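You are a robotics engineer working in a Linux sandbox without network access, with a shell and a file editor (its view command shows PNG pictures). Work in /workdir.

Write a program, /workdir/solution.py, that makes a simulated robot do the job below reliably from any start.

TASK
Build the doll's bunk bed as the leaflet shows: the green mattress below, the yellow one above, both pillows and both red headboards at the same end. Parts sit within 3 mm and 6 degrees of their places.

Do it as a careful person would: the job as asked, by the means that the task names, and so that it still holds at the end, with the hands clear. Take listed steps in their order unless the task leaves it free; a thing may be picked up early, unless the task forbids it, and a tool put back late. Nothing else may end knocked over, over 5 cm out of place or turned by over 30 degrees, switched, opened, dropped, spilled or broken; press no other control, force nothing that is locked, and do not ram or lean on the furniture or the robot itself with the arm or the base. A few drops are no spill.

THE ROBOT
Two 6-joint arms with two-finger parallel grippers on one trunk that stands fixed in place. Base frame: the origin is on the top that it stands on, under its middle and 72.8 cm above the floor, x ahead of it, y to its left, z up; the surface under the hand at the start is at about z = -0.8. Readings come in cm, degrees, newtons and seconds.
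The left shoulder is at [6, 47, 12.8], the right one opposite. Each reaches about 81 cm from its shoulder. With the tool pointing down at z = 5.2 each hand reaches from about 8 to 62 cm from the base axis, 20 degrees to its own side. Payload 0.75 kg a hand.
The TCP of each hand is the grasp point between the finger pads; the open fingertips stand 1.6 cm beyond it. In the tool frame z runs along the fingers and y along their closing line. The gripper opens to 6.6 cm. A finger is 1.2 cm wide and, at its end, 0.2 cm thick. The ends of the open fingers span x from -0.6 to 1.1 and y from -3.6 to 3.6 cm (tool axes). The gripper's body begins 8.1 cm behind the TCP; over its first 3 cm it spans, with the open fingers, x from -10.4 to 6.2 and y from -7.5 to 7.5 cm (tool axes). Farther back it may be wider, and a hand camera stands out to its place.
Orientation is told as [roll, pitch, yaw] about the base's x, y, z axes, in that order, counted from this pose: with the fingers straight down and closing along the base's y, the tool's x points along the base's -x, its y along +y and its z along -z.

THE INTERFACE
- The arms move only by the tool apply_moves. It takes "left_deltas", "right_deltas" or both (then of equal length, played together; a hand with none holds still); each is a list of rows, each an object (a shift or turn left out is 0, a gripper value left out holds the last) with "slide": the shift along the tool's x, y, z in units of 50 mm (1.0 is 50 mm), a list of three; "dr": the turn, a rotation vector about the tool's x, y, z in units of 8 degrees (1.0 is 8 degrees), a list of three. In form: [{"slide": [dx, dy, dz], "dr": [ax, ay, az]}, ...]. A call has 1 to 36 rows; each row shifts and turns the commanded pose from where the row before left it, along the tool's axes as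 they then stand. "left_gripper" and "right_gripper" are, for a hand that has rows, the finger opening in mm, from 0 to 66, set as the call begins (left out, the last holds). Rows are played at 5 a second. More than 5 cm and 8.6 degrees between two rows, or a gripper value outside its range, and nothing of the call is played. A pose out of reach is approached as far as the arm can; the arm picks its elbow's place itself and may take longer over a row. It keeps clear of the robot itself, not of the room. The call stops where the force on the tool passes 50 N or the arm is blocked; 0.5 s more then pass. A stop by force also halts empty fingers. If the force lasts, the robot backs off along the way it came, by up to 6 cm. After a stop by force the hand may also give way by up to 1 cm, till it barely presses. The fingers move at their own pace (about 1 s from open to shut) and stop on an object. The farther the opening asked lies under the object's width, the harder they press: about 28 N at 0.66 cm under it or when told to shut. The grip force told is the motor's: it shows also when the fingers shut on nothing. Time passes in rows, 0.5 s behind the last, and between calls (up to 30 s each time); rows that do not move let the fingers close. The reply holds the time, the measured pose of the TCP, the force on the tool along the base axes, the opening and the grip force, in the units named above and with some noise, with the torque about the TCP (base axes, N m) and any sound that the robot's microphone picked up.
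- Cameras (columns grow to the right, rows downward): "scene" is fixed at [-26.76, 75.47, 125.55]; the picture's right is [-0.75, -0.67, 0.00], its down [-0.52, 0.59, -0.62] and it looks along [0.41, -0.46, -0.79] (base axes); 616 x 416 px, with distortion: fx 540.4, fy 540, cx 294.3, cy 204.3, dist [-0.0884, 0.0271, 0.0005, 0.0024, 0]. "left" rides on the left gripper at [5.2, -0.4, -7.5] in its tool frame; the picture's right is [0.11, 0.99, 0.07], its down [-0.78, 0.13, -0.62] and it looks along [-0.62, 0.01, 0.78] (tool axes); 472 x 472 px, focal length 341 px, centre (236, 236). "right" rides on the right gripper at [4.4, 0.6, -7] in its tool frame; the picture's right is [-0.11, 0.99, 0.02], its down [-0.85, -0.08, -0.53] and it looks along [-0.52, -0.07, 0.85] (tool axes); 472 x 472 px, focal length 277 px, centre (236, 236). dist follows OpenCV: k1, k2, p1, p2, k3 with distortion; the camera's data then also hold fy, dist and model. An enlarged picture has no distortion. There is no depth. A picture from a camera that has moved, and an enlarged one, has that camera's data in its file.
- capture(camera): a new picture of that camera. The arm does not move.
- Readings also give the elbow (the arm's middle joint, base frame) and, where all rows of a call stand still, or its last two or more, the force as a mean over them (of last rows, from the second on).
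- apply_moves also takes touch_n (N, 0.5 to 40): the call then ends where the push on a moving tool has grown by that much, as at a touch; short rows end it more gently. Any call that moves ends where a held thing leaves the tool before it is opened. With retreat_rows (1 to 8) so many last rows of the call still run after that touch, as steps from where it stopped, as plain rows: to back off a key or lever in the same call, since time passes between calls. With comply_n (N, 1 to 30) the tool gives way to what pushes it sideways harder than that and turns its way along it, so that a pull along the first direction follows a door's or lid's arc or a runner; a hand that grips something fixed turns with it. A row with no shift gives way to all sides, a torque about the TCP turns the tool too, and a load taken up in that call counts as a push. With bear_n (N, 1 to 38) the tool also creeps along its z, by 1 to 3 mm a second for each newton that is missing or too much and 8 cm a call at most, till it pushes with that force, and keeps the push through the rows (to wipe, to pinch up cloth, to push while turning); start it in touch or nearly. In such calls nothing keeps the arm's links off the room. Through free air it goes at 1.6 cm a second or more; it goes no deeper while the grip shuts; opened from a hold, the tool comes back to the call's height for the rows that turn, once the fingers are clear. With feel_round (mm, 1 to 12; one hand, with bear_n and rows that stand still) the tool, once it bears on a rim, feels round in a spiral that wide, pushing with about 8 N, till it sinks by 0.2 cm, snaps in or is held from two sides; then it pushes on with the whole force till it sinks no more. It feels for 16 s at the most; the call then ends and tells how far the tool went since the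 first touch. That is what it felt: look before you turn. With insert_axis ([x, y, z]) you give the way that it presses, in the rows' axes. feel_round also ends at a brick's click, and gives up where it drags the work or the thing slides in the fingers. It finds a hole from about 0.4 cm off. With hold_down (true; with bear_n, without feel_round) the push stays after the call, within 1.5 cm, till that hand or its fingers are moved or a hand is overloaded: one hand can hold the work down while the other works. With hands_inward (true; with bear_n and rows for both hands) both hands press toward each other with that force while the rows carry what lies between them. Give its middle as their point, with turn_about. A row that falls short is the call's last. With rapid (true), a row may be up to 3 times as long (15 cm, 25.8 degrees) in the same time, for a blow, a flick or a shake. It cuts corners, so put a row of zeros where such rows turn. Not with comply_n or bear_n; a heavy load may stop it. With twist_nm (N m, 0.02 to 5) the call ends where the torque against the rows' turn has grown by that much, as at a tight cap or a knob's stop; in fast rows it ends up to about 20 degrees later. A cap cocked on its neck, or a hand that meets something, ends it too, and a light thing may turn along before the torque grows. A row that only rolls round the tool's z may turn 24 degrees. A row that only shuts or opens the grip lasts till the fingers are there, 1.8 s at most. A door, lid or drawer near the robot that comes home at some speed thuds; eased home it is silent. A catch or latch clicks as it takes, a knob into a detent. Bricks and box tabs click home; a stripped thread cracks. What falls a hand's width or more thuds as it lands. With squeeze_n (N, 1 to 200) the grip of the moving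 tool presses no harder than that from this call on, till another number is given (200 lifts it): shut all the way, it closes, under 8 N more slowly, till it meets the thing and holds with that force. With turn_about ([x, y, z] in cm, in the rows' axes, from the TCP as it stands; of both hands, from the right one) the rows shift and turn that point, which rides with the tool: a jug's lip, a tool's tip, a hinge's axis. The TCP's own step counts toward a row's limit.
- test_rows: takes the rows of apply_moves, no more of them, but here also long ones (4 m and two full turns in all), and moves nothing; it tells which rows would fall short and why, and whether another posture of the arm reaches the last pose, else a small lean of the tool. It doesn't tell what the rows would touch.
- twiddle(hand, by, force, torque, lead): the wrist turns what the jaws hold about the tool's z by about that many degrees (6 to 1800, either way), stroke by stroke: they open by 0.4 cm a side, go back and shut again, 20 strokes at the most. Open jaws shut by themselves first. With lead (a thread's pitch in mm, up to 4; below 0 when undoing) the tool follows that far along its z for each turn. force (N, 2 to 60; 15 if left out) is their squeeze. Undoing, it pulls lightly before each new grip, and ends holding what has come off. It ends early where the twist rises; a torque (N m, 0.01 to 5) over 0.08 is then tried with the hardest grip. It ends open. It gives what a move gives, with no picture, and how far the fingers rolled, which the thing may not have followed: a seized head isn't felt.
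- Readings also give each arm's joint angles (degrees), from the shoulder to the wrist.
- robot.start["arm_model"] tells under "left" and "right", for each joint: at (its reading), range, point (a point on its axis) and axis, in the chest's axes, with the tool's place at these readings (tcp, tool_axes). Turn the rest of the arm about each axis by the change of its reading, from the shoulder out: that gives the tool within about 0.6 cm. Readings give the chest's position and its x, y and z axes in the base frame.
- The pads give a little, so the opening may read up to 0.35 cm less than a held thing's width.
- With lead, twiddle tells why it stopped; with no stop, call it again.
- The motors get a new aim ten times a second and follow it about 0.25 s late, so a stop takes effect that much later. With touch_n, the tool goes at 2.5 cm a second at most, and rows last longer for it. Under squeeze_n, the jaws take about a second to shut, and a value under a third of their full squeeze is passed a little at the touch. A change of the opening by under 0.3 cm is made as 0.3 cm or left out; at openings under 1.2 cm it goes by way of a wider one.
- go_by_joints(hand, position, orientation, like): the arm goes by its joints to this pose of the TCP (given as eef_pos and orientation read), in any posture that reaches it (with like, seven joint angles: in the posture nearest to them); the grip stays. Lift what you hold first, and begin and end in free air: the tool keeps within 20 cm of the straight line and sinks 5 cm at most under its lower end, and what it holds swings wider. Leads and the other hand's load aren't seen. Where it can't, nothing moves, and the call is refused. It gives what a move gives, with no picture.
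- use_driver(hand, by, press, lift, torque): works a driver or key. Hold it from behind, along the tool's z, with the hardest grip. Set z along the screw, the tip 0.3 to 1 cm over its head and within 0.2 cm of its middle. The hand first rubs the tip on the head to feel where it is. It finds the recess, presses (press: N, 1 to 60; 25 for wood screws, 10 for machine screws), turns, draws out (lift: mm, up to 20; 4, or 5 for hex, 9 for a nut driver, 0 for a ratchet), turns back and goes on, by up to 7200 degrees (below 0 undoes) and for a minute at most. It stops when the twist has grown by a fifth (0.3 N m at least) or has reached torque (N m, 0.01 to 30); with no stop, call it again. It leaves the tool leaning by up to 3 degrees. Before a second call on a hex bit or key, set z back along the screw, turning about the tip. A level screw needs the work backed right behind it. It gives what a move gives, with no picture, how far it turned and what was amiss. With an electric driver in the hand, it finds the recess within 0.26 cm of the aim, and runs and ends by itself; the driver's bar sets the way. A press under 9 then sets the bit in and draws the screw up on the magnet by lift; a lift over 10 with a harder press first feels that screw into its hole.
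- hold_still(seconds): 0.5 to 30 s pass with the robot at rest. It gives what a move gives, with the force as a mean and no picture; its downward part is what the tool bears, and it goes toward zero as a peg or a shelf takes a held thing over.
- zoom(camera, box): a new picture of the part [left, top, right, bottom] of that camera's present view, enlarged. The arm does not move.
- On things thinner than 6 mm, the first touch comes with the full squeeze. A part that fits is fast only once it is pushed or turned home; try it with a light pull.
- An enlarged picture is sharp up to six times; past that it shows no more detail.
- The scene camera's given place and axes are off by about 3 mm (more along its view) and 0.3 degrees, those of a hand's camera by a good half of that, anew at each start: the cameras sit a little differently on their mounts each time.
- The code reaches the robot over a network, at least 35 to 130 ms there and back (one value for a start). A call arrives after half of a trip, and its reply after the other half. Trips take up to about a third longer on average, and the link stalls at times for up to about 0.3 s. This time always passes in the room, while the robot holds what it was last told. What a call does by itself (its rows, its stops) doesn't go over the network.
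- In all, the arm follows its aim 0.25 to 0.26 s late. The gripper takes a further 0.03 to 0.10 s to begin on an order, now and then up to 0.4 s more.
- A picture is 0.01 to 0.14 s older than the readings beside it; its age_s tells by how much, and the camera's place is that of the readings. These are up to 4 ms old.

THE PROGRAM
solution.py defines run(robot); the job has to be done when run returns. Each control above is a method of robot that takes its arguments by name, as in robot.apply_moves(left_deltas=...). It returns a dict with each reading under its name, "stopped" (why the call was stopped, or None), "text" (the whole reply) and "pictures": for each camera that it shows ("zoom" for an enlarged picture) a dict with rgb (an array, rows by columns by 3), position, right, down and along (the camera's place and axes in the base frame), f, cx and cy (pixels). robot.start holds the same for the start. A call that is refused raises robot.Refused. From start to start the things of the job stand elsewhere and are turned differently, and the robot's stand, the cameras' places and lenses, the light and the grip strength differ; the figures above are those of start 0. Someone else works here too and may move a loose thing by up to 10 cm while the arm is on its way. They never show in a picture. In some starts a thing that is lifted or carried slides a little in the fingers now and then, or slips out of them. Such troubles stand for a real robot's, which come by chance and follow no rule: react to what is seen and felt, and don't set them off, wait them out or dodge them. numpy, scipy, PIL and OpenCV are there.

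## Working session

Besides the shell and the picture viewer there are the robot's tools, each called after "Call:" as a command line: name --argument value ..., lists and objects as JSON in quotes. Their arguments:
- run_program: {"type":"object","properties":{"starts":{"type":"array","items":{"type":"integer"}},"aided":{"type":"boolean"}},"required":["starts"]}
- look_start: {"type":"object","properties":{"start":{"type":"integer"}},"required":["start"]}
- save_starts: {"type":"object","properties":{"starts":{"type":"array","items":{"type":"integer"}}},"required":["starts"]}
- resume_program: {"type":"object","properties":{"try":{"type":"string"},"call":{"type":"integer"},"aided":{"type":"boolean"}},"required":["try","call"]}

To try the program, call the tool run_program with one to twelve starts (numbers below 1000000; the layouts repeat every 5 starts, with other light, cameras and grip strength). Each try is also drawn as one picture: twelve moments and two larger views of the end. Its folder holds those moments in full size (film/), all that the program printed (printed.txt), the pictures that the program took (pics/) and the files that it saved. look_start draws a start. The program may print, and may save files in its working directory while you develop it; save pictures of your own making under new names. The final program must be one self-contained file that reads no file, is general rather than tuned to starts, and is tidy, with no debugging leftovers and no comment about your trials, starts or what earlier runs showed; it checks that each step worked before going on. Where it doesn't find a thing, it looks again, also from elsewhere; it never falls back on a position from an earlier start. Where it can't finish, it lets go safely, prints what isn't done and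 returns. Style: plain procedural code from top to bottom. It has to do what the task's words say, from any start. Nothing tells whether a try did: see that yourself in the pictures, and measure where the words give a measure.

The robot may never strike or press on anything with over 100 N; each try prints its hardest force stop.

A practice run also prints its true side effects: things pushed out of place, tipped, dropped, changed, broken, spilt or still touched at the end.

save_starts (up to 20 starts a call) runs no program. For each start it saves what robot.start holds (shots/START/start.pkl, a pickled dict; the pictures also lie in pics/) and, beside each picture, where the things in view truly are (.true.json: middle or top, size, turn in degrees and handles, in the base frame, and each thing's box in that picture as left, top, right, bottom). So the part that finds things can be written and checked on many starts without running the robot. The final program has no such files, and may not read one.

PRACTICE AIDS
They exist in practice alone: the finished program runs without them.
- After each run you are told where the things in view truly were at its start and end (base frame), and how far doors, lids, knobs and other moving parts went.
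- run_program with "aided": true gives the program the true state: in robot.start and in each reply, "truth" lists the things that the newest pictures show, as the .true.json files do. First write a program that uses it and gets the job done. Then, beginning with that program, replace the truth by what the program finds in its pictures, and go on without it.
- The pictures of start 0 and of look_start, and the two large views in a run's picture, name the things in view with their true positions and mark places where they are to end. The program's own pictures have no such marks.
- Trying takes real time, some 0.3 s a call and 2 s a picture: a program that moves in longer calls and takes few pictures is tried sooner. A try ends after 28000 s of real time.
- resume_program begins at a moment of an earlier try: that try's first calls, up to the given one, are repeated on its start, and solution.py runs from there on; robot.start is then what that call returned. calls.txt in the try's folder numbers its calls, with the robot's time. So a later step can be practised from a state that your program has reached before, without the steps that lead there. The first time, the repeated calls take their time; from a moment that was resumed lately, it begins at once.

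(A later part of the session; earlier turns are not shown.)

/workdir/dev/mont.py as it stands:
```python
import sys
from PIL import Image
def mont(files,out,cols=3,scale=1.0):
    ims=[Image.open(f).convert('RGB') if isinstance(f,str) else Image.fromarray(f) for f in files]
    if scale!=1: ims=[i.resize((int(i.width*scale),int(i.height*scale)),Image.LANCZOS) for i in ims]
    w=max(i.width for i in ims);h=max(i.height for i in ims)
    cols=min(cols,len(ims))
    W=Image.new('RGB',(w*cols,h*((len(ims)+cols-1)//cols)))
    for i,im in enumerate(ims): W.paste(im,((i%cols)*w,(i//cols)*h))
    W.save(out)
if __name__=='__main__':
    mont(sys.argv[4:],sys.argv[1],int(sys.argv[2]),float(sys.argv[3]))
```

Call:
run_program --starts '[2,3,5]' --aided true

```text
start 2: the program ran to its end; ended at 125 s after 112 calls; force stops 0; side effects: none; picture: runs/004_start2/film.png
truly, at the start (base frame, cm): bed post middle [41.7, 30.2, 5.5], turned -162.0 degrees; bed post middle [41.7, 26.3, 5.5], turned 8.0 degrees; bed post middle [41.7, 22.4, 5.5], turned 38.0 degrees; bed post middle [41.7, 18.5, 5.5], turned -100.0 degrees; upper bunk frame middle [33.2, 25.0, 2.8], turned 82.0 degrees; bed slat middle [21.5, -14.9, 1.5], turned 90.0 degrees; bed slat middle [21.5, -19.8, 1.5], turned 139.0 degrees; bed slat middle [21.5, -24.7, 1.5], turned -90.0 degrees; green mattress middle [21.1, 24.4, 1.7], turned -90.0 degrees; yellow mattress middle [24.9, -33.0, 1.7], turned 0.0 degrees; guard rail middle [35.3, -18.3, 2.8], turned 91.0 degrees; bunk ladder middle [36.1, -30.6, 7.7], turned -90.0 degrees; lower bunk frame middle [25.0, 1.3, 3.4], turned -90.0 degrees; blue work board middle [32.3, 1.3, 1.0], turned -90.0 degrees; leaflet middle [59.1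, 39.8, 12.8], turned -90.0 degrees
truly, at the end (base frame, cm): bed post middle [41.7, 30.2, 5.5], turned -162.0 degrees; bed post middle [41.7, 26.3, 5.5], turned 8.0 degrees; bed post middle [41.7, 22.4, 5.5], turned 38.0 degrees; bed post middle [41.7, 18.5, 5.5], turned -100.0 degrees; upper bunk frame middle [33.2, 25.0, 2.8], turned 82.0 degrees; bed slat middle [21.5, -14.9, 1.5], turned 90.0 degrees; bed slat middle [21.5, -19.8, 1.5], turned 139.0 degrees; bed slat middle [21.5, -24.7, 1.5], turned -90.0 degrees; green mattress middle [21.1, 24.4, 1.7], turned -90.0 degrees; yellow mattress middle [24.9, -33.0, 1.7], turned 0.0 degrees; guard rail middle [35.3, -18.3, 2.8], turned 91.0 degrees; bunk ladder middle [36.1, -30.6, 7.7], turned -90.0 degrees; lower bunk frame middle [25.0, 1.3, 3.4], turned -90.0 degrees; blue work board middle [32.3, 1.3, 1.0], turned -90.0 degrees; leaflet middle [59.1, 39.8, 12.8], turned -90.0 degrees
20.74] [ -0.2 -24.7  90. ] got [20.33, -11.15, 20.38] [-11.9, -37.7, 96.3] [2.6, 6.3, 2.5] 6.61 82.9 None
right cmd [24.69 -1.13 22.64] [  0.   0. 135.] got [20.47, -5.0, 24.59] [-16.9, -3.5, 135.2] [-1.9, -7.2, -3.3] 6.61 85.6 None
right cmd [22.47  1.78 22.08] [ -5.7  11.1 135. ] got [18.33, -2.01, 24.4] [-23.0, 7.4, 132.2] [0.0, -7.1, -3.5] 6.61 87.0 None
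right cmd [26.69 -4.53 20.61] [ -3.3 -12.4 135. ] got [22.84, -7.43, 21.25] [-19.7, -14.7, 139.1] [3.1, 7.0, 2.9] 6.61 88.8 None
right cmd [26.5   0.19 16.42] [  0.   0. 180.] got [23.36, -2.2, 19.19] [-14.6, 9.5, 178.3] [-2.0, -7.0, -2.9] 6.61 91.2 None
right cmd [21.81  4.79 19.7 ] [  7.   16.2 180. ] got [18.02, 1.65, 22.74] [-8.8, 25.1, 174.5] [0.0, -10.2, -4.8] 6.61 92.8 None
right cmd [30.52 -1.31 20.7 ] [ -5.1 -13.  180. ] got [26.64, -4.18, 22.46] [-18.5, -3.3, -177.9] [3.7, 6.9, 1.6] 6.61 94.9 None
right cmd [25.12 -0.2  21.59] [ 0.  0. 90.] got [21.12, -3.75, 23.38] [-9.8, -13.8, 91.3] [-0.7, -2.5, -3.0] 6.61 98.5 None
right cmd [23.    4.99 20.35] [-7.5 17.2 90. ] got [19.13, 1.7, 23.59] [-17.3, 2.5, 88.2] [-0.7, -13.1, -6.2] 6.61 100.2 None
right cmd [21.27 -1.82 18.87] [-8.3 -6.  90. ] got [17.74, -4.22, 19.21] [-18.5, -18.7, 92.2] [1.1, 8.3, 1.7] 6.61 102.0 None
right cmd [23.5   2.6  15.77] [0. 0. 0.] got [20.26, 0.45, 18.77] [14.5, -10.0, -0.8] [-2.8, -7.5, -2.7] 6.61 105.6 None
right cmd [26.54 -0.11 23.09] [-1.2  8.8  0. ] got [22.27, -3.74, 24.27] [11.8, -0.6, 1.1] [0.7, 0.4, -5.1] 6.61 107.2 None
right cmd [19.6   0.38 22.28] [  8.3 -11.6   0. ] got [15.58, -2.95, 22.73] [22.0, -21.0, -4.1] [0.3, 8.1, 2.1] 6.61 109.0 None
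right cmd [24.62  3.04 20.2 ] [  0.   0. -45.] got [20.63, -0.26, 23.24] [17.2, 3.0, -44.0] [-1.9, -7.7, -5.4] 6.61 111.5 None
right cmd [27.91  1.81 21.16] [ -9.7  10.3 -45. ] got [23.71, -1.78, 24.46] [8.2, 12.7, -41.3] [-5.2, -7.6, -4.5] 6.61 113.1 None
right cmd [20.29  8.68 18.67] [ -1.7 -24.3 -45. ] got [16.95, 5.4, 22.61] [16.4, -18.3, -51.5] [0.2, -5.5, -0.8] 6.61 114.9 None
right cmd [25.34  2.8  17.13] [  0.   0. -90.] got [22.2, 0.19, 18.89] [8.7, 13.4, -88.3] [2.4, 9.7, 3.6] 6.61 117.6 None
right cmd [24.63 -0.26 15.63] [ -4.4  14.3 -90. ] got [21.79, -2.4, 16.86] [4.7, 28.0, -86.3] [3.2, 7.3, 1.0] 6.61 119.2 None
right cmd [22.16  9.68 19.19] [ 11.1 -23.1 -90. ] got [19.1, 4.91, 23.03] [17.2, -1.6, -90.6] [0.6, -1.6, 0.4] 6.61 121.1 None
right cmd [ 28. -10.  26.] [0. 0. 0.] got [24.98, -15.86, 22.23] [20.4, -5.6, -0.3] [3.0, 5.5, 1.0] 6.61 124.8 None

start 3: the program ran to its end; ended at 127 s after 112 calls; force stops 0; side effects: none; picture: runs/004_start3/film.png
truly, at the start (base frame, cm): bed post middle [40.6, 27.5, 5.7], turned 180.0 degrees; bed post middle [40.3, 23.8, 5.7], turned 103.0 degrees; bed post middle [40.1, 20.0, 5.7], turned -134.0 degrees; bed post middle [39.9, 16.2, 5.7], turned -3.0 degrees; upper bunk frame middle [33.2, 21.2, 3.0], turned 93.0 degrees; bed slat middle [18.7, -14.7, 1.8], turned 87.0 degrees; bed slat middle [18.4, -19.4, 1.8], turned -93.0 degrees; bed slat middle [16.8, -24.6, 1.8], turned -82.0 degrees; green mattress middle [20.4, 23.0, 2.0], turned -93.0 degrees; yellow mattress middle [21.0, -32.3, 2.0], turned -3.0 degrees; guard rail middle [31.7, -18.8, 3.0], turned 87.0 degrees; bunk ladder middle [31.9, -30.6, 7.8], turned -93.0 degrees; lower bunk frame middle [22.9, 0.7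, 3.6], turned -93.0 degrees; blue work board middle [30.0, 0.3, 1.4], turned -93.0 degrees; leaflet middle [58.9, 37.1, 13.2], turned -93.0 degrees; toy crane jib middle [72.2, -4.5, 14.4], turned to 0.0 degrees (shut 0.0, open 90.0)
truly, at the end (base frame, cm): bed post middle [40.6, 27.5, 5.7], turned 180.0 degrees; bed post middle [40.3, 23.8, 5.7], turned 103.0 degrees; bed post middle [40.1, 20.0, 5.7], turned -134.0 degrees; bed post middle [39.9, 16.2, 5.7], turned -3.0 degrees; upper bunk frame middle [33.2, 21.2, 3.0], turned 93.0 degrees; bed slat middle [18.7, -14.7, 1.8], turned 87.0 degrees; bed slat middle [18.4, -19.4, 1.8], turned -93.0 degrees; bed slat middle [16.8, -24.6, 1.8], turned -82.0 degrees; green mattress middle [20.4, 23.0, 2.0], turned -93.0 degrees; yellow mattress middle [21.0, -32.3, 2.0], turned -3.0 degrees; guard rail middle [31.7, -18.8, 3.0], turned 87.0 degrees; bunk ladder middle [31.9, -30.6, 7.8], turned -93.0 degrees; lower bunk frame middle [22.9, 0.7, 3.6], turned -93.0 degrees; blue work board middle [30.0, 0.3, 1.4], turned -93.0 degrees; leaflet middle [58.9, 37.1, 13.2], turned -93.0 degrees
truly, parts that move: toy crane jib turns from 0 (shut) to 90 (open) degrees: 0 at the start, 0 to 0 on the way, 0 at the end
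md [21.99 -8.91 20.94] [ -0.2 -24.7  90. ] got [19.34, -11.22, 20.02] [-9.2, -35.8, 94.7] [2.3, 6.9, 1.5] 6.6 84.3 None
right cmd [22.59 -1.73 22.84] [  0.   0. 135.] got [19.48, -4.79, 24.09] [-14.3, -3.2, 135.1] [-1.9, -7.4, -4.6] 6.6 87.0 None
right cmd [20.37  1.18 22.28] [ -5.7  11.1 135. ] got [17.26, -1.95, 23.88] [-20.0, 7.7, 132.8] [-0.1, -9.3, -5.3] 6.6 88.5 None
right cmd [24.59 -5.13 20.81] [ -3.3 -12.4 135. ] got [22.02, -7.48, 20.73] [-16.5, -14.7, 138.3] [3.6, 6.9, 1.4] 6.6 90.3 None
right cmd [24.4  -0.41 16.62] [  0.   0. 180.] got [22.14, -2.34, 18.51] [-12.4, 7.6, 178.9] [-3.0, -8.4, -2.5] 6.6 92.8 None
right cmd [19.71  4.19 19.9 ] [  7.   16.2 180. ] got [16.97, 1.64, 22.02] [-6.3, 23.6, 175.6] [0.3, -9.9, -4.5] 6.6 94.5 None
right cmd [28.42 -1.91 20.9 ] [ -5.1 -13.  180. ] got [25.79, -4.05, 21.77] [-16.2, -5.5, -178.2] [4.5, 8.8, 1.5] 6.6 96.5 None
right cmd [23.02 -0.8  21.79] [ 0.  0. 90.] got [20.05, -3.54, 22.86] [-7.8, -11.8, 91.0] [-1.3, -4.9, -2.9] 6.6 100.2 None
right cmd [20.9   4.39 20.55] [-7.5 17.2 90. ] got [17.91, 1.68, 23.04] [-15.3, 4.6, 88.6] [-2.2, -13.7, -6.0] 6.6 101.8 None
right cmd [19.17 -2.42 19.07] [-8.3 -6.  90. ] got [16.44, -4.32, 18.85] [-16.3, -16.7, 91.9] [1.2, 9.2, 1.6] 6.6 103.7 None
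right cmd [21.4   2.   15.97] [0. 0. 0.] got [19.06, 0.33, 17.94] [12.3, -7.9, -0.4] [-2.7, -9.0, -1.9] 6.6 107.4 None
right cmd [24.44 -0.71 23.29] [-1.2  8.8  0. ] got [21.36, -3.27, 23.39] [9.2, 1.2, 1.0] [1.4, 1.2, -2.8] 6.6 109.0 None
right cmd [17.5  -0.22 22.48] [  8.3 -11.6   0. ] got [14.4, -2.62, 22.2] [19.7, -19.2, -2.8] [1.4, 8.9, 2.0] 6.6 110.9 None
right cmd [22.52  2.44 20.4 ] [  0.   0. -45.] got [19.57, -0.27, 22.55] [14.6, 2.9, -44.1] [-2.4, -7.9, -4.5] 6.6 113.4 None
right cmd [25.81  1.21 21.36] [ -9.7  10.3 -45. ] got [22.83, -1.49, 23.73] [5.1, 13.0, -42.2] [-4.8, -8.8, -4.6] 6.6 115.0 None
right cmd [18.19  8.08 18.87] [ -1.7 -24.3 -45. ] got [16.34, 5.12, 22.23] [12.8, -16.5, -49.5] [0.4, -6.3, -2.0] 6.6 116.9 None
right cmd [23.24  2.2  17.33] [  0.   0. -90.] got [21.33, -0.06, 17.96] [4.5, 12.5, -88.7] [3.0, 11.2, 1.3] 6.6 119.6 None
right cmd [22.53 -0.86 15.83] [ -4.4  14.3 -90. ] got [20.94, -2.7, 16.05] [0.6, 26.9, -87.8] [2.3, 7.6, 1.8] 6.6 121.2 None
right cmd [20.06  9.08 19.39] [ 11.1 -23.1 -90. ] got [18.5, 4.79, 21.94] [13.7, -3.2, -89.9] [-0.7, -7.4, -2.3] 6.6 123.1 None
right cmd [ 28. -10.  26.] [0. 0. 0.] got [26.55, -15.25, 21.35] [19.3, -2.1, 0.3] [5.1, 6.0, 1.4] 6.6 126.8 None

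start 5: the program ran to its end; ended at 129 s after 112 calls; force stops 0; side effects: none; picture: runs/004_start5/film.png
truly, at the start (base frame, cm): bed post middle [39.1, 31.5, 4.9], turned 72.0 degrees; bed post middle [39.4, 27.8, 4.9], turned 76.0 degrees; bed post middle [39.8, 24.1, 4.9], turned 6.0 degrees; bed post middle [40.1, 20.3, 4.9], turned -174.0 degrees; upper bunk frame middle [30.9, 23.9, 2.3], turned -95.0 degrees; bed slat middle [23.9, -13.3, 1.1], turned 90.0 degrees; bed slat middle [24.4, -17.9, 1.1], turned -55.0 degrees; bed slat middle [24.8, -22.6, 1.1], turned -85.0 degrees; green mattress middle [20.0, 24.1, 1.3], turned -85.0 degrees; yellow mattress middle [28.8, -30.2, 1.3], turned 5.0 degrees; guard rail middle [37.3, -15.3, 2.3], turned 95.0 degrees; bunk ladder middle [39.3, -26.9, 7.0], turned -85.0 degrees; lower bunk frame middle [25.8, 2.5, 2.9], turned -85.0 degrees; blue work board middle [32.8, 3.1, 0.6], turned -85.0 degrees; leaflet middle [55.8, 43.9, 12.5], turned -85.0 degrees
truly, at the end (base frame, cm): bed post middle [39.1, 31.5, 4.9], turned 72.0 degrees; bed post middle [39.4, 27.8, 4.9], turned 76.0 degrees; bed post middle [39.8, 24.1, 4.9], turned 6.0 degrees; bed post middle [40.1, 20.3, 4.9], turned -174.0 degrees; upper bunk frame middle [30.9, 23.9, 2.3], turned -95.0 degrees; bed slat middle [23.9, -13.3, 1.1], turned 90.0 degrees; bed slat middle [24.4, -17.9, 1.1], turned -55.0 degrees; bed slat middle [24.8, -22.6, 1.1], turned -85.0 degrees; green mattress middle [20.0, 24.1, 1.3], turned -85.0 degrees; yellow mattress middle [28.8, -30.2, 1.3], turned 5.0 degrees; guard rail middle [37.3, -15.3, 2.3], turned 95.0 degrees; bunk ladder middle [39.3, -26.9, 7.0], turned -85.0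 degrees; lower bunk frame middle [25.8, 2.5, 2.9], turned -85.0 degrees; blue work board middle [32.8, 3.1, 0.6], turned -85.0 degrees; leaflet middle [55.8, 43.9, 12.5], turned -85.0 degrees
89 -7.11 20.24] [ -0.2 -24.7  90. ] got [20.41, -10.48, 20.95] [-15.6, -40.6, 98.8] [1.6, 6.1, 1.7] 6.6 85.7 None
right cmd [25.49  0.07 22.14] [  0.   0. 135.] got [20.57, -4.8, 25.35] [-21.0, -3.7, 135.2] [-2.1, -7.4, -4.6] 6.6 88.4 None
right cmd [23.27  2.98 21.58] [ -5.7  11.1 135. ] got [18.29, -1.77, 25.16] [-26.8, 6.5, 131.8] [0.3, -8.0, -4.6] 6.6 89.9 None
right cmd [27.49 -3.33 20.11] [ -3.3 -12.4 135. ] got [22.92, -7.07, 22.28] [-24.1, -15.0, 140.1] [2.4, 6.9, 1.7] 6.6 91.8 None
right cmd [27.3   1.39 15.92] [  0.   0. 180.] got [23.35, -1.71, 20.54] [-17.8, 12.0, 177.9] [-1.8, -7.6, -3.8] 6.6 94.3 None
right cmd [22.61  5.99 19.2 ] [  7.   16.2 180. ] got [17.87, 2.1, 23.95] [-12.5, 27.5, 172.6] [0.0, -10.6, -4.5] 6.6 96.0 None
right cmd [31.32 -0.11 20.2 ] [ -5.1 -13.  180. ] got [26.88, -3.75, 23.86] [-21.6, -0.7, -178.1] [4.5, 9.2, 3.0] 6.6 98.1 None
right cmd [25.92  1.   21.09] [ 0.  0. 90.] got [20.99, -3.49, 24.41] [-12.4, -16.9, 92.1] [-1.0, -6.5, -5.4] 6.6 101.8 None
right cmd [23.8   6.19 19.85] [-7.5 17.2 90. ] got [18.78, 1.97, 24.8] [-19.5, -0.5, 88.3] [-1.2, -11.8, -6.1] 6.6 103.5 None
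right cmd [22.07 -0.62 18.37] [-8.3 -6.  90. ] got [17.67, -3.6, 20.28] [-21.3, -21.9, 93.5] [0.2, 9.0, 2.1] 6.6 105.4 None
right cmd [24.3   3.8  15.27] [0. 0. 0.] got [20.38, 0.95, 19.86] [17.7, -12.1, -1.8] [-2.4, -9.2, -4.3] 6.6 109.1 None
right cmd [27.34  1.09 22.59] [-1.2  8.8  0. ] got [22.19, -3.44, 24.9] [14.4, -3.1, 0.6] [0.2, -0.5, -5.1] 6.6 110.8 None
right cmd [20.4   1.58 21.78] [  8.3 -11.6   0. ] got [15.7, -2.65, 23.62] [25.7, -23.4, -5.5] [1.0, 9.2, 3.3] 6.6 112.7 None
right cmd [25.42  4.24 19.7 ] [  0.   0. -45.] got [20.47, 0.04, 24.38] [21.3, 3.3, -44.0] [-2.1, -9.2, -4.0] 6.6 115.2 None
right cmd [28.71  3.01 20.66] [ -9.7  10.3 -45. ] got [23.74, -1.45, 25.67] [12.2, 13.1, -40.5] [-4.4, -8.5, -6.6] 6.6 116.9 None
right cmd [21.09  9.88 18.17] [ -1.7 -24.3 -45. ] got [16.86, 5.79, 23.81] [20.2, -18.0, -52.8] [0.4, -4.5, -0.6] 6.6 119.0 None
right cmd [26.14  4.   16.63] [  0.   0. -90.] got [22.16, 0.97, 20.14] [11.6, 16.2, -87.8] [3.1, 10.2, 2.6] 6.6 121.8 None
right cmd [25.43  0.94 15.13] [ -4.4  14.3 -90. ] got [21.96, -1.45, 18.13] [8.0, 30.7, -84.6] [3.1, 7.8, 2.6] 6.6 123.5 None
right cmd [22.96 10.88 18.69] [ 11.1 -23.1 -90. ] got [19.17, 5.21, 24.09] [20.2, 0.5, -90.8] [-0.5, -8.5, -3.4] 6.6 125.4 None
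right cmd [ 28. -10.  26.] [0. 0. 0.] got [23.93, -16.73, 22.91] [23.5, -8.7, -1.1] [2.5, 6.6, 1.5] 6.6 129.2 None
```

```bash
cd /workdir/runs/004_start2 && sed -n '1,8p;28,40p' printed.txt | cut -c1-150; python3 - <<'EOF'
import pickle
L=pickle.load(open('log.pkl','rb'))
for e in L:
    t=e['read']['text']
    extra=[l for l in t.split('\n') if not l.startswith(('t:','left_','right_','chest','left joints','right joints'))]
    if extra: print(e['name'],extra,e['read'][e['hand']+'_joint angles'])
print(L[0]['read'].keys())
EOF
python3 ../../dev/mont.py /workdir/pics/m.png 6 0.5 left0?.png left1[0-7].png
```

```text
right cmd [ 28. -32.  28.] [0. 0. 0.] got [28.22, -31.77, 27.87] [0.1, 0.2, -0.1] [3.9, 4.3, 2.5] 6.61 2.4 None
left cmd [23.5   2.05 22.99] [0. 0. 0.] got [23.56, 2.33, 23.15] [-0.1, -0.3, -0.3] [-2.2, 5.2, -1.0] 6.61 4.3 None
left cmd [27.34  3.81 19.61] [-2.2 13.5  0. ] got [27.34, 3.83, 20.38] [-2.7, 12.5, -0.1] [0.9, -2.0, 4.1] 6.61 5.7 None
left cmd [19.07  3.39 20.68] [ -4.1 -14.2   0. ] got [19.13, 3.27, 19.74] [-2.8, -14.4, -0.2] [2.7, -10.4, 3.5] 6.61 7.6 None
left cmd [24.61  3.03 17.03] [  0.   0. -45.] got [24.46, 3.19, 17.33] [0.4, -0.5, -44.7] [-5.0, 9.4, -3.7] 6.61 10.0 None
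left cmd [27.59 -3.73 22.57] [ -0.4  20.  -45. ] got [25.96, -0.08, 20.0] [0.3, 9.5, -45.0] [-4.3, 6.2, -1.4] 6.61 11.5 None
left cmd [21.2   4.2  16.03] [ -5.4 -14.2 -45. ] got [20.77, 6.89, 10.86] [-4.3, -23.4, -45.4] [3.6, -7.4, -0.9] 6.61 13.7 None
left cmd [24.55  2.8  21.61] [  0.   0. -90.] got [22.92, 6.51, 17.86] [7.7, -7.2, -90.4] [-3.7, 7.9, -3.2] 6.61 16.1 None
left cmd [29.71 -4.26 20.18] [ 11.3 -13.5  90. ] got [28.14, -0.83, 17.9] [3.3, -6.3, 91.1] [-3.8, 7.3, -1.0] 6.61 58.2 None
left cmd [28. 10. 26.] [0. 0. 0.] got [26.08, 13.81, 20.99] [-6.0, -7.2, 0.3] [2.8, -6.1, 3.1] 6.61 62.0 None
left cmd [28. 32. 28.] [0. 0. 0.] got [26.17, 35.96, 20.8] [-7.5, -7.5, 0.5] [5.4, -3.1, 1.9] 6.61 64.6 None
right cmd [23.5   1.3  20.92] [0. 0. 0.] got [23.5, 1.22, 21.18] [0.0, -0.2, 0.0] [-1.6, -3.7, -0.6] 6.61 68.0 None
right cmd [24.99  2.84 16.46] [-6.9  6.5  0. ] got [24.6, 2.64, 17.36] [-5.6, 4.9, -0.2] [-1.7, -4.3, 0.1] 6.61 69.0 None
right cmd [18.26  0.87 18.27] [  6.5 -19.1  -0. ] got [17.96, 0.62, 17.63] [6.0, -20.1, 0.1] [1.6, 8.8, 2.2] 6.61 71.2 None
right cmd [22.88  1.3  22.18] [ 0.  0. 45.] got [22.25, 0.78, 23.06] [-0.1, -2.1, 44.8] [-4.3, -11.2, -5.1] 6.61 73.6 None
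right cmd [27.83  3.09 17.  ] [-2.6 19.7 45. ] got [24.14, 1.54, 21.24] [-1.1, 4.8, 44.8] [-2.5, -6.5, -1.6] 6.61 74.6 None
right cmd [23.47 -1.66 20.7 ] [ 3.  -5.5 45. ] got [19.43, -3.65, 22.07] [3.8, -18.7, 44.7] [1.9, 7.6, 1.7] 6.61 76.7 None
right cmd [26.95 -0.2  17.01] [ 0.  0. 90.] got [23.07, -1.92, 20.38] [-9.4, -11.4, 90.8] [-1.9, -7.4, -3.5] 6.61 79.1 None
right cmd [25.42  5.08 18.04] [ 3.4 20.2 90. ] got [21.92, 2.37, 21.94] [-6.3, 5.3, 87.8] [-1.6, -9.0, -2.2] 6.61 80.4 None
right cmd [24.09 -8.31 20.74] [ -0.2 -24.7  90. ] got [20.33, -11.15, 20.38] [-11.9, -37.7, 96.3] [2.6, 6.3, 2.5] 6.61 82.9 None
right cmd [24.69 -1.13 22.64] [  0.   0. 135.] got [20.47, -5.0, 24.59] [-16.9, -3.5, 135.2] [-1.9, -7.2, -3.3] 6.61 85.6 None
left04 ['left hand out of reach, approached as far as the arm can: row 3 (row 3: joint 5 at its end (1 is at the shoulder); short by 2.6 cm and 5.0 degrees)'] [65.8, 50.5, 0.0, 15.1, 3.7, 123.4, 22.6]
right01 ['right hand out of reach, approached as far as the arm can: row 2 (row 2: the arm is stretched; short by 0.8 cm and 2.0 degrees)'] [68.5, 53.3, 0.0, 14.8, 2.9, 118.9, 69.7]
right04 ['right hand out of reach, approached as far as the arm can: row 2 (row 2: joint 5 at its end (1 is at the shoulder); short by 2.3 cm and 6.0 degrees)'] [69.1, 48.4, 0.0, 16.2, 1.2, 120.3, 24.8]
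right07 ['right hand out of reach, approached as far as the arm can: row 3 (row 3: joint 5 at its end (1 is at the shoulder); short by 0.9 cm and 3.0 degrees)'] [74.9, 46.9, 0.0, 17.9, -8.4, 118.7, -17.0]
right23 ['right hand out of reach, approached as far as the arm can: row 6 (row 6: the arm is stretched; short by 0.5 cm and 2.0 degrees)'] [87.0, 49.2, 0.0, 15.2, -27.0, 115.3, 124.0]
right26 ['right hand out of reach, approached as far as the arm can: row 6 (row 6: the arm is stretched; short by 1.7 cm and 6.0 degrees)'] [82.2, 47.4, 0.0, 16.1, -19.0, 114.5, 164.2]
dict_keys(['stopped', 'text', 't', 'left_eef_pos', 'left_orientation', 'left_wrist_force', 'left_mean force', 'left_ft_torque', 'left_opening', 'left_grasp_force', 'left_joint angles', 'left_elbow', 'right_eef_pos', 'right_orientation', 'right_wrist_force', 'right_mean force', 'right_ft_torque', 'right_opening', 'right_grasp_force', 'right_joint angles', 'right_elbow', "left joints allow a turn about the tool's z of", 'chest position', 'chest axes'])
```

View /workdir/pics/m.png

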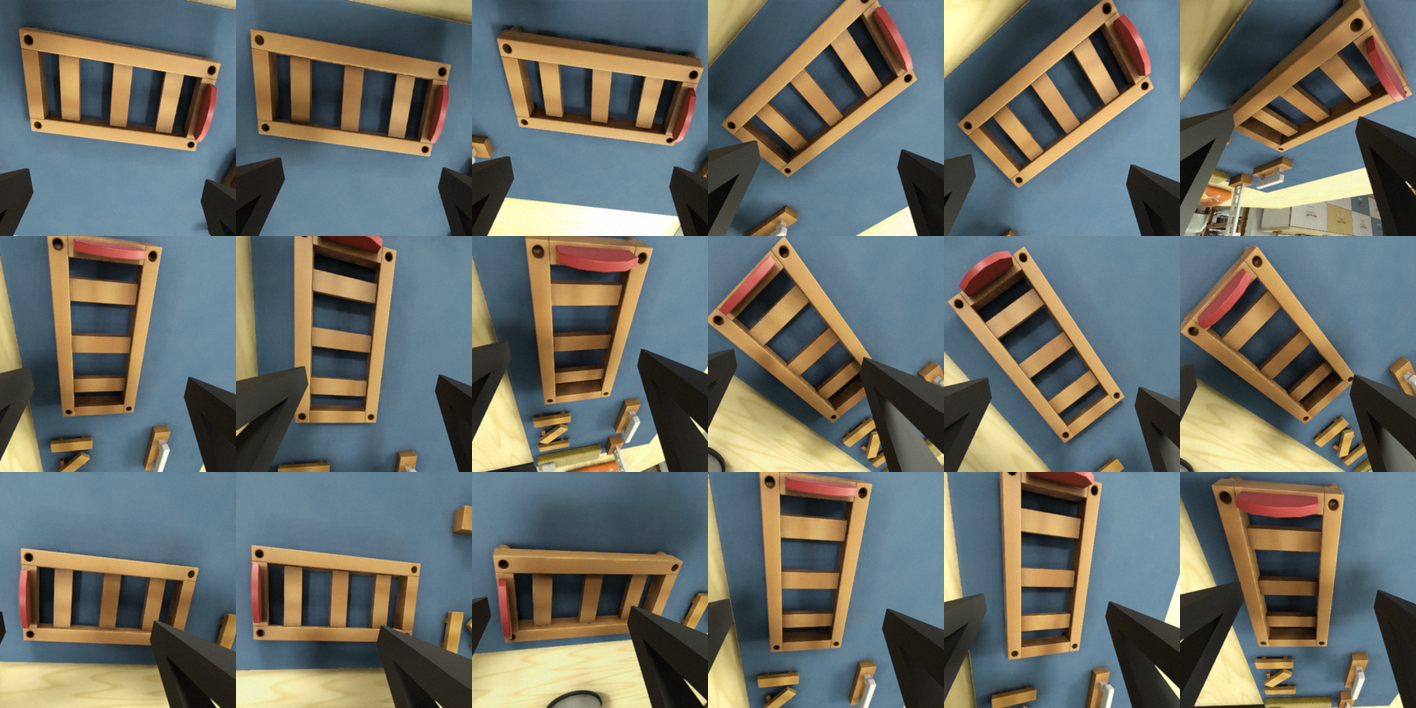

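```bash
cd /workdir
cat > dev/v0.py <<'EOF'
import numpy as np, cv2, pickle
from scipy.spatial.transform import Rotation as Rot
R0=np.diag([-1.,1.,-1.])
def ori(rpy): return Rot.from_euler('xyz',rpy,degrees=True).as_matrix()@R0
def pose(R=np.eye(3),p=(0,0,0)):
    T=np.eye(4);T[:3,:3]=R;T[:3,3]=p;return T
def rz(a): return Rot.from_euler('z',a,degrees=True).as_matrix()
inv=np.linalg.inv
def app(T,P): return np.asarray(P)@T[:3,:3].T+T[:3,3]
def unit(v): return v/np.maximum(np.linalg.norm(v,axis=-1,keepdims=True),1e-12)
def campose(p):
    R=np.column_stack([p['right'],p['down'],p['along']]);u,_,vt=np.linalg.svd(R);return pose(u@vt,p['position'])
def prep(p):
    rgb=p['rgb'].astype(np.float32)
    b=cv2.GaussianBlur(rgb,(0,0),0.9)
    y=b.mean(2)
    return dict(rgb=p['rgb'],T=campose(p),f=p['f'],cx=p['cx']-.5,cy=p['cy']-.5,tone=np.dstack([y,(b[...,0]-b[...,2])*.8,(b[...,1]-y)*1.6]))
def proj(pic,P):
    c=app(inv(pic['T']),P);return c[...,:2]/np.maximum(c[...,2:],1e-3)*pic['f']+[pic['cx'],pic['cy']]
def ray(pic,uv):
    uv=np.asarray(uv,float);return np.concatenate([(uv-[pic['cx'],pic['cy']])/pic['f'],np.ones(uv.shape[:-1]+(1,))],-1)@pic['T'][:3,:3].T
def onplane(pic,uv,z):
    d=ray(pic,uv);o=pic['T'][:3,3];return o+d*((z-o[2])/d[...,2:])
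def make(boxes=(),rods=(),holes=(),step=.25,counts=None):
    """boxes: x0,x1,y0,y1,z0,z1,r"""
    boxes=np.array(boxes,float).reshape(-1,7);C=[];D=[];A=[];B=[];RR=[];I=[];cn=[]
    for i,b in enumerate(boxes):
        lo,hi,r=b[0:6:2],b[1:6:2],b[6]
        for k in range(3):
            a,c=(k+1)%3,(k+2)%3
            n=int((hi[k]-lo[k]-2*r-.1)/step) if counts is None else counts[0][len(cn)]
            cn.append(n)
            if n<1: continue
            for sa in(-1,1):
                for sc in(-1,1):
                    P=np.zeros((n,3));P[:,k]=(lo[k]+hi[k])/2+(np.arange(n)-(n-1)/2)*step
                    P[:,a]=hi[a]-r if sa>0 else lo[a]+r;P[:,c]=hi[c]-r if sc>0 else lo[c]+r
                    C.append(P);D.append(np.tile(np.eye(3)[k],(n,1)));A.append(np.tile(np.eye(3)[a]*sa,(n,1)));B.append(np.tile(np.eye(3)[c]*sc,(n,1)));RR.append(np.full(n,r));I.append(np.full(n,i))
    if len(C):
        C,D,A,B,RR,I=map(np.concatenate,(C,D,A,B,RR,I))
        P=C+(A+B)*RR[:,None]
        ins=((P[:,None]>boxes[None,:,0:6:2]-.03)&(P[:,None]<boxes[None,:,1:6:2]+.03)).all(2);ins[np.arange(len(P)),I]=False
        k=~ins.any(1) if counts is None else counts[1]
        E=[x[k] for x in(C,D,A,B,RR)]
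    else: E=[np.zeros((0,3))]*4+[np.zeros(0)];k=None
    return dict(boxes=boxes,rods=np.array(rods,float).reshape(-1,5),holes=np.array(holes,float).reshape(-1,4),edges=E,counts=(cn,k))
def hidden(m,eye,P,pad=0.):
    d=eye-P;out=np.zeros(len(P),bool);L=np.linalg.norm(d,axis=1)
    if len(m['boxes']):
        b=m['boxes'];sh=b[:,6:]*.6+.01-pad
        with np.errstate(divide='ignore',invalid='ignore'):
            t0=((b[:,0:6:2]+sh)[None]-P[:,None])/d[:,None];t1=((b[:,1:6:2]-sh)[None]-P[:,None])/d[:,None]
        a=np.minimum(t0,t1).max(2);c=np.maximum(t0,t1).min(2)
        out|=((c>a)&(c>0)&(a<1)).any(1)
    for x,y,r,z0,z1 in m['rods']:
        o=P[:,:2]-[x,y];A=(d[:,:2]**2).sum(1)+1e-12;B=(o*d[:,:2]).sum(1);Cc=(o*o).sum(1)-(r-.02+pad)**2
        q=B*B-A*Cc;s=np.sqrt(np.maximum(q,0));ta=(z0+.01-pad-P[:,2])/d[:,2];tb=(z1-.01+pad-P[:,2])/d[:,2]
        a=np.maximum((-B-s)/A,np.minimum(ta,tb));c=np.minimum((-B+s)/A,np.maximum(ta,tb))
        out|=(q>0)&(c>a)&(c>0)&(a<1)
    return out
def outline(m,eye):
    C,D,A,B,r=m['edges'];v=unit(eye-C);fa=(A*v).sum(1);fb=(B*v).sum(1)
    n=unit(np.cross(D,v));n*=np.sign((n*(A+B)).sum(1))[:,None]
    crease=(fa>0)&(fb>0)
    n[crease]=unit(A+B)[crease]
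    ok=np.where(crease,np.minimum(fa,fb)>.12,np.maximum(fa,fb)>0)
    P=[C+n*r[:,None]];DD=[D];OK=[ok];K=[crease.astype(int)]
    a=np.arange(16)*np.pi/8;ring=np.c_[np.cos(a),np.sin(a),0*a];tang=np.c_[-np.sin(a),np.cos(a),0*a]
    for x,y,z,rr in m['holes']:
        P.append([x,y,z]+ring*rr);DD.append(tang);OK.append(np.full(16,unit(eye-[x,y,z])[2]>.25));K.append(np.full(16,2))
    for x,y,rr,z0,z1 in m['rods']:
        e=eye[:2]-[x,y];dist=np.linalg.norm(e);az=np.arctan2(e[1],e[0]);h=np.arccos(min(1,rr/dist))
        zs=np.linspace(z0+.15,z1-.15,24 if z1-z0>3 else 5)
        for s in(-1,1):
            P.append(np.c_[0*zs+x+rr*np.cos(az+s*h),0*zs+y+rr*np.sin(az+s*h),zs]);DD.append(np.tile([0,0,1.],(len(zs),1)));OK.append(np.ones(len(zs),bool));K.append(np.zeros(len(zs),int))
        if rr>.45:
            for z in(z0,z1):
                P.append([x,y,z]+ring*rr);DD.append(tang);OK.append(np.ones(16,bool));K.append(np.ones(16,int))
    P,DD,OK,K=map(np.concatenate,(P,DD,OK,K))
    return P,DD,OK,K
def search(pic,W,Dw,L,nc=3,thr=2.0):
    uv=proj(pic,W);t=unit(proj(pic,W+Dw*.01)-uv);n=np.c_[-t[:,1],t[:,0]]
    s=np.arange(-L-1,L+2,dtype=np.float32)
    prof=0
    for o in(-1.5,0,1.5):
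        g=(uv[:,None]+n[:,None]*s[None,:,None]+t[:,None]*o).astype(np.float32)
        prof=prof+cv2.remap(pic['tone'],g[...,0],g[...,1],cv2.INTER_LINEAR,borderMode=cv2.BORDER_REPLICATE)/3
    G=np.linalg.norm(prof[:,2:]-prof[:,:-2],axis=2)/2
    mid=G[:,1:-1];pk=np.where((mid>=G[:,:-2])&(mid>G[:,2:])&(mid>thr),mid,0)
    idx=np.argsort(-pk,1)[:,:nc];r=np.arange(len(W))[:,None]
    a,b,c=G[r,idx],G[r,idx+1],G[r,idx+2]
    off=idx+1-L+np.clip(.5*(a-c)/np.minimum(a-2*b+c,-1e-6),-.5,.5)
    return uv,n,off,pk[r,idx]
def inview(pic,W,mg=3):
    uv=proj(pic,W);H,Wd=pic['rgb'].shape[:2]
    ok=(uv[:,0]>mg)&(uv[:,1]>mg)&(uv[:,0]<Wd-1-mg)&(uv[:,1]<H-1-mg)
    if 'mask' in pic:
        u=np.clip(uv,0,[Wd-1,H-1]).astype(int);ok&=~pic['mask'][u[:,1],u[:,0]]
    return ok
def fit(m,T0,pics,sig=(2,2,2,5,5,5),reach=(.8,.5,.3,.15,.1,.1)):
    """T may carry a scale in its rotation block."""
    T=T0.copy();prior=1/np.r_[sig[:3],np.radians(sig[3:])]**2
    for rc in reach:
        obs=[]
        for pic in pics:
            eye=app(inv(T),pic['T'][:3,3]);P,D,ok,K=outline(m,eye)
            ok=ok&inview(pic,app(T,P));ok[ok]=~hidden(m,eye,P[ok])
            if ok.sum()<3: continue
            W=app(T,P[ok]);px=pic['f']/np.median(app(inv(pic['T']),W)[:,2]);L=int(max(4,rc*px))
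            obs.append((pic,P[ok],L,np.flatnonzero(ok))+search(pic,W,D[ok]@T[:3,:3].T,L))
        for it,fr in enumerate((.6,.45,.3,.2)):
            H=np.diag(prior);g=prior*np.r_[T0[:3,3]-T[:3,3],Rot.from_matrix(T0[:3,:3]@inv(T[:3,:3])).as_rotvec()];res=[];det=[]
            for pic,P,L,ids,uv,n,off,st in obs:
                W=app(T,P);c=app(inv(pic['T']),W);r=off-((proj(pic,W)-uv)*n).sum(1)[:,None];sg=max(.8,L*fr)
                w=np.minimum(st/8,1)*np.sqrt(st/(st[:,:1]+1e-9))*np.exp(-.5*(r/sg)**2);j=w.argmax(1);i=np.arange(len(j));w=w[i,j];r=r[i,j]
                gw=(np.c_[n,-(n*c[:,:2]).sum(1)/c[:,2]]*(pic['f']/c[:,2:]))@pic['T'][:3,:3].T
                J=np.c_[gw,np.cross(W-T[:3,3],gw)];ww=w/sg**2*.3
                H=H+(J*ww[:,None]).T@J;g=g+J.T@(ww*r);res.append(np.where(st[i,j]>0,r,99));det.append((pic,ids,uv+n*off[i,j][:,None],n,w))
            x=np.linalg.solve(H,g);T=pose(Rot.from_rotvec(x[3:]).as_matrix()@T[:3,:3],T[:3,3]+x[:3])
    res=np.concatenate(res) if res else np.array([99.]);good=np.abs(res)<1.2
    return T,dict(frac=good.mean(),n=len(res),rms=np.sqrt(np.mean(res[good]**2)) if good.any() else 9,H=H,det=det)
def draw(pic,items,k=2):
    im=cv2.resize(pic['rgb'],None,fx=k,fy=k,interpolation=cv2.INTER_CUBIC).copy()
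    for m,T in items:
        eye=app(inv(T),pic['T'][:3,3]);P,D,ok,K=outline(m,eye);ok=ok&inview(pic,app(T,P));ok[ok]=~hidden(m,eye,P[ok])
        for (u,v),kk in zip(proj(pic,app(T,P[ok])),K[ok]):
            cv2.circle(im,(int(((u+.5)*k-.5)*16),int(((v+.5)*k-.5)*16)),14,[(0,255,0),(0,255,255),(255,0,255)][kk],-1,cv2.LINE_AA,4)
    return im
def truth_pose(t,s):
    return pose(rz(t['yaw'])*s,[t['centre'][0],t['centre'][1],t['foot_top_z'][0]])
EOF
cat > dev/geo1.py <<'EOF'
import sys;sys.path.insert(0,'/workdir/dev')
from v0 import *
from mont import mont
par=dict(L=8.9,W=4.4,li=7.5,wi=3.0,top=3.6,bot=1.2,hx=8.2,hy=3.7,hr=.36,sx=5.0,sw=.9,st=2.4,bx0=7.9,bx1=8.6,by=2.8)
def lower(p,counts=None):
    L,W,li,wi,top,bot=[p[k] for k in('L','W','li','wi','top','bot')];r=.04
    b=[(-L,L,wi,W,bot,top,r),(-L,L,-W,-wi,bot,top,r),(li,L,-wi,wi,bot,top,r),(-L,-li,-wi,wi,bot,top,r)]
    b+=[(x-p['sw'],x+p['sw'],-wi,wi,p['st']-.8,p['st'],r) for x in(-p['sx'],0,p['sx'])]
    b+=[(p['bx0'],p['bx1'],-p['by'],p['by'],top,top+1.2,r)]
    return make(b,holes=[(a*p['hx'],c*p['hy'],top,p['hr']) for a in(-1,1) for c in(-1,1)],counts=counts)
def coarse(m,T,pic):
    # shift search in the picture against the edge map
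    eye=app(inv(T),pic['T'][:3,3]);P,D,ok,K=outline(m,eye);ok[ok]=~hidden(m,eye,P[ok]);P=P[ok];D=D[ok]
    t=cv2.GaussianBlur(pic['tone'],(0,0),3);gx=cv2.Sobel(t,-1,1,0);gy=cv2.Sobel(t,-1,0,1);out=[]
    for yaw in(-4,0,4):
      for dx in np.arange(-3,3.1,.25):
        for dy in np.arange(-3,3.1,.25):
            T2=pose(rz(yaw)@T[:3,:3],T[:3,3]+[dx,dy,0]);W=app(T2,P[::3]);uv=proj(pic,W);tt=unit(proj(pic,W+D[::3]@T2[:3,:3].T*.01)-uv)
            k=inview(pic,W);u=uv[k].astype(int)
            out.append((np.minimum(np.linalg.norm(gx[u[:,1],u[:,0]]*-tt[k,1:]+gy[u[:,1],u[:,0]]*tt[k,:1],axis=1),80).sum(),T2))
    out.sort(key=lambda a:-a[0]);return [o[1] for o in out[:2]]
if __name__=='__main__':
    m=lower(par);res=[];ims=[]
    for run,s in(('004_start2',.981),('004_start3',.944),('004_start5',.939)):
        L=pickle.load(open(f'/workdir/runs/{run}/log.pkl','rb'));st=pickle.load(open(f'/workdir/runs/{run}/start.pkl','rb'))
        Tt=truth_pose([t for t in st['truth'] if t['name']=='lower bunk frame'][0],s)
        for e in L:
            pic=prep(e['pic']);c=[fit(m,T,[pic]) for T in coarse(m,Tt,pic)];T,q=max(c,key=lambda a:a[1]['frac'])
            T,q=fit(m,T,[pic])
            res.append(dict(run=run,name=e['name'],hand=e['hand'],read=e['read'],pic=e['pic'],T=T,Tt=Tt,frac=q['frac'],model=st['arm_model'][e['hand']]))
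            if len(ims)<4 and e['name'] in('left00','left02','left05','left17'): ims.append(draw(pic,[(m,T)],1.5))
        print(run,[round(r['frac'],2) for r in res if r['run']==run].__repr__().replace('np.float64','').replace('(','').replace(')',''))
    pickle.dump(res,open('/workdir/dev/cal.pkl','wb'));mont(ims,'/workdir/pics/m.png',2)
EOF
time python3 dev/geo1.py
```

```text
004_start2 [0.68, 0.73, 0.62, 0.63, 0.7, 0.64, 0.73, 0.62, 0.65, 0.56, 0.66, 0.65, 0.68, 0.73, 0.55, 0.72, 0.57, 0.62, 0.61, 0.63, 0.38, 0.69, 0.72, 0.37, 0.63, 0.72, 0.66, 0.66, 0.65, 0.57, 0.65, 0.75, 0.64, 0.85, 0.77, 0.87, 0.82, 0.75, 0.68, 0.7, 0.71, 0.76, 0.83, 0.7, 0.68, 0.57, 0.69, 0.7, 0.71, 0.77, 0.67, 0.7, 0.81, 0.75]
004_start3 [0.64, 0.78, 0.61, 0.75, 0.73, 0.52, 0.77, 0.66, 0.7, 0.66, 0.66, 0.68, 0.73, 0.79, 0.56, 0.77, 0.61, 0.62, 0.67, 0.67, 0.59, 0.73, 0.75, 0.6, 0.73, 0.66, 0.8, 0.7, 0.65, 0.57, 0.72, 0.71, 0.7, 0.77, 0.74, 0.77, 0.79, 0.82, 0.72, 0.72, 0.71, 0.65, 0.8, 0.7, 0.7, 0.58, 0.72, 0.69, 0.67, 0.77, 0.63, 0.67, 0.72, 0.69]
004_start5 [0.76, 0.67, 0.46, 0.75, 0.69, 0.34, 0.78, 0.67, 0.69, 0.65, 0.67, 0.59, 0.71, 0.65, 0.63, 0.76, 0.63, 0.69, 0.62, 0.63, 0.41, 0.65, 0.75, 0.41, 0.67, 0.35, 0.71, 0.7, 0.69, 0.62, 0.71, 0.73, 0.68, 0.83, 0.71, 0.8, 0.84, 0.76, 0.79, 0.77, 0.75, 0.81, 0.82, 0.78, 0.76, 0.59, 0.7, 0.71, 0.73, 0.82, 0.67, 0.72, 0.77, 0.78]
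real	0m52.646s
user	0m52.341s
sys	0m0.361s
```

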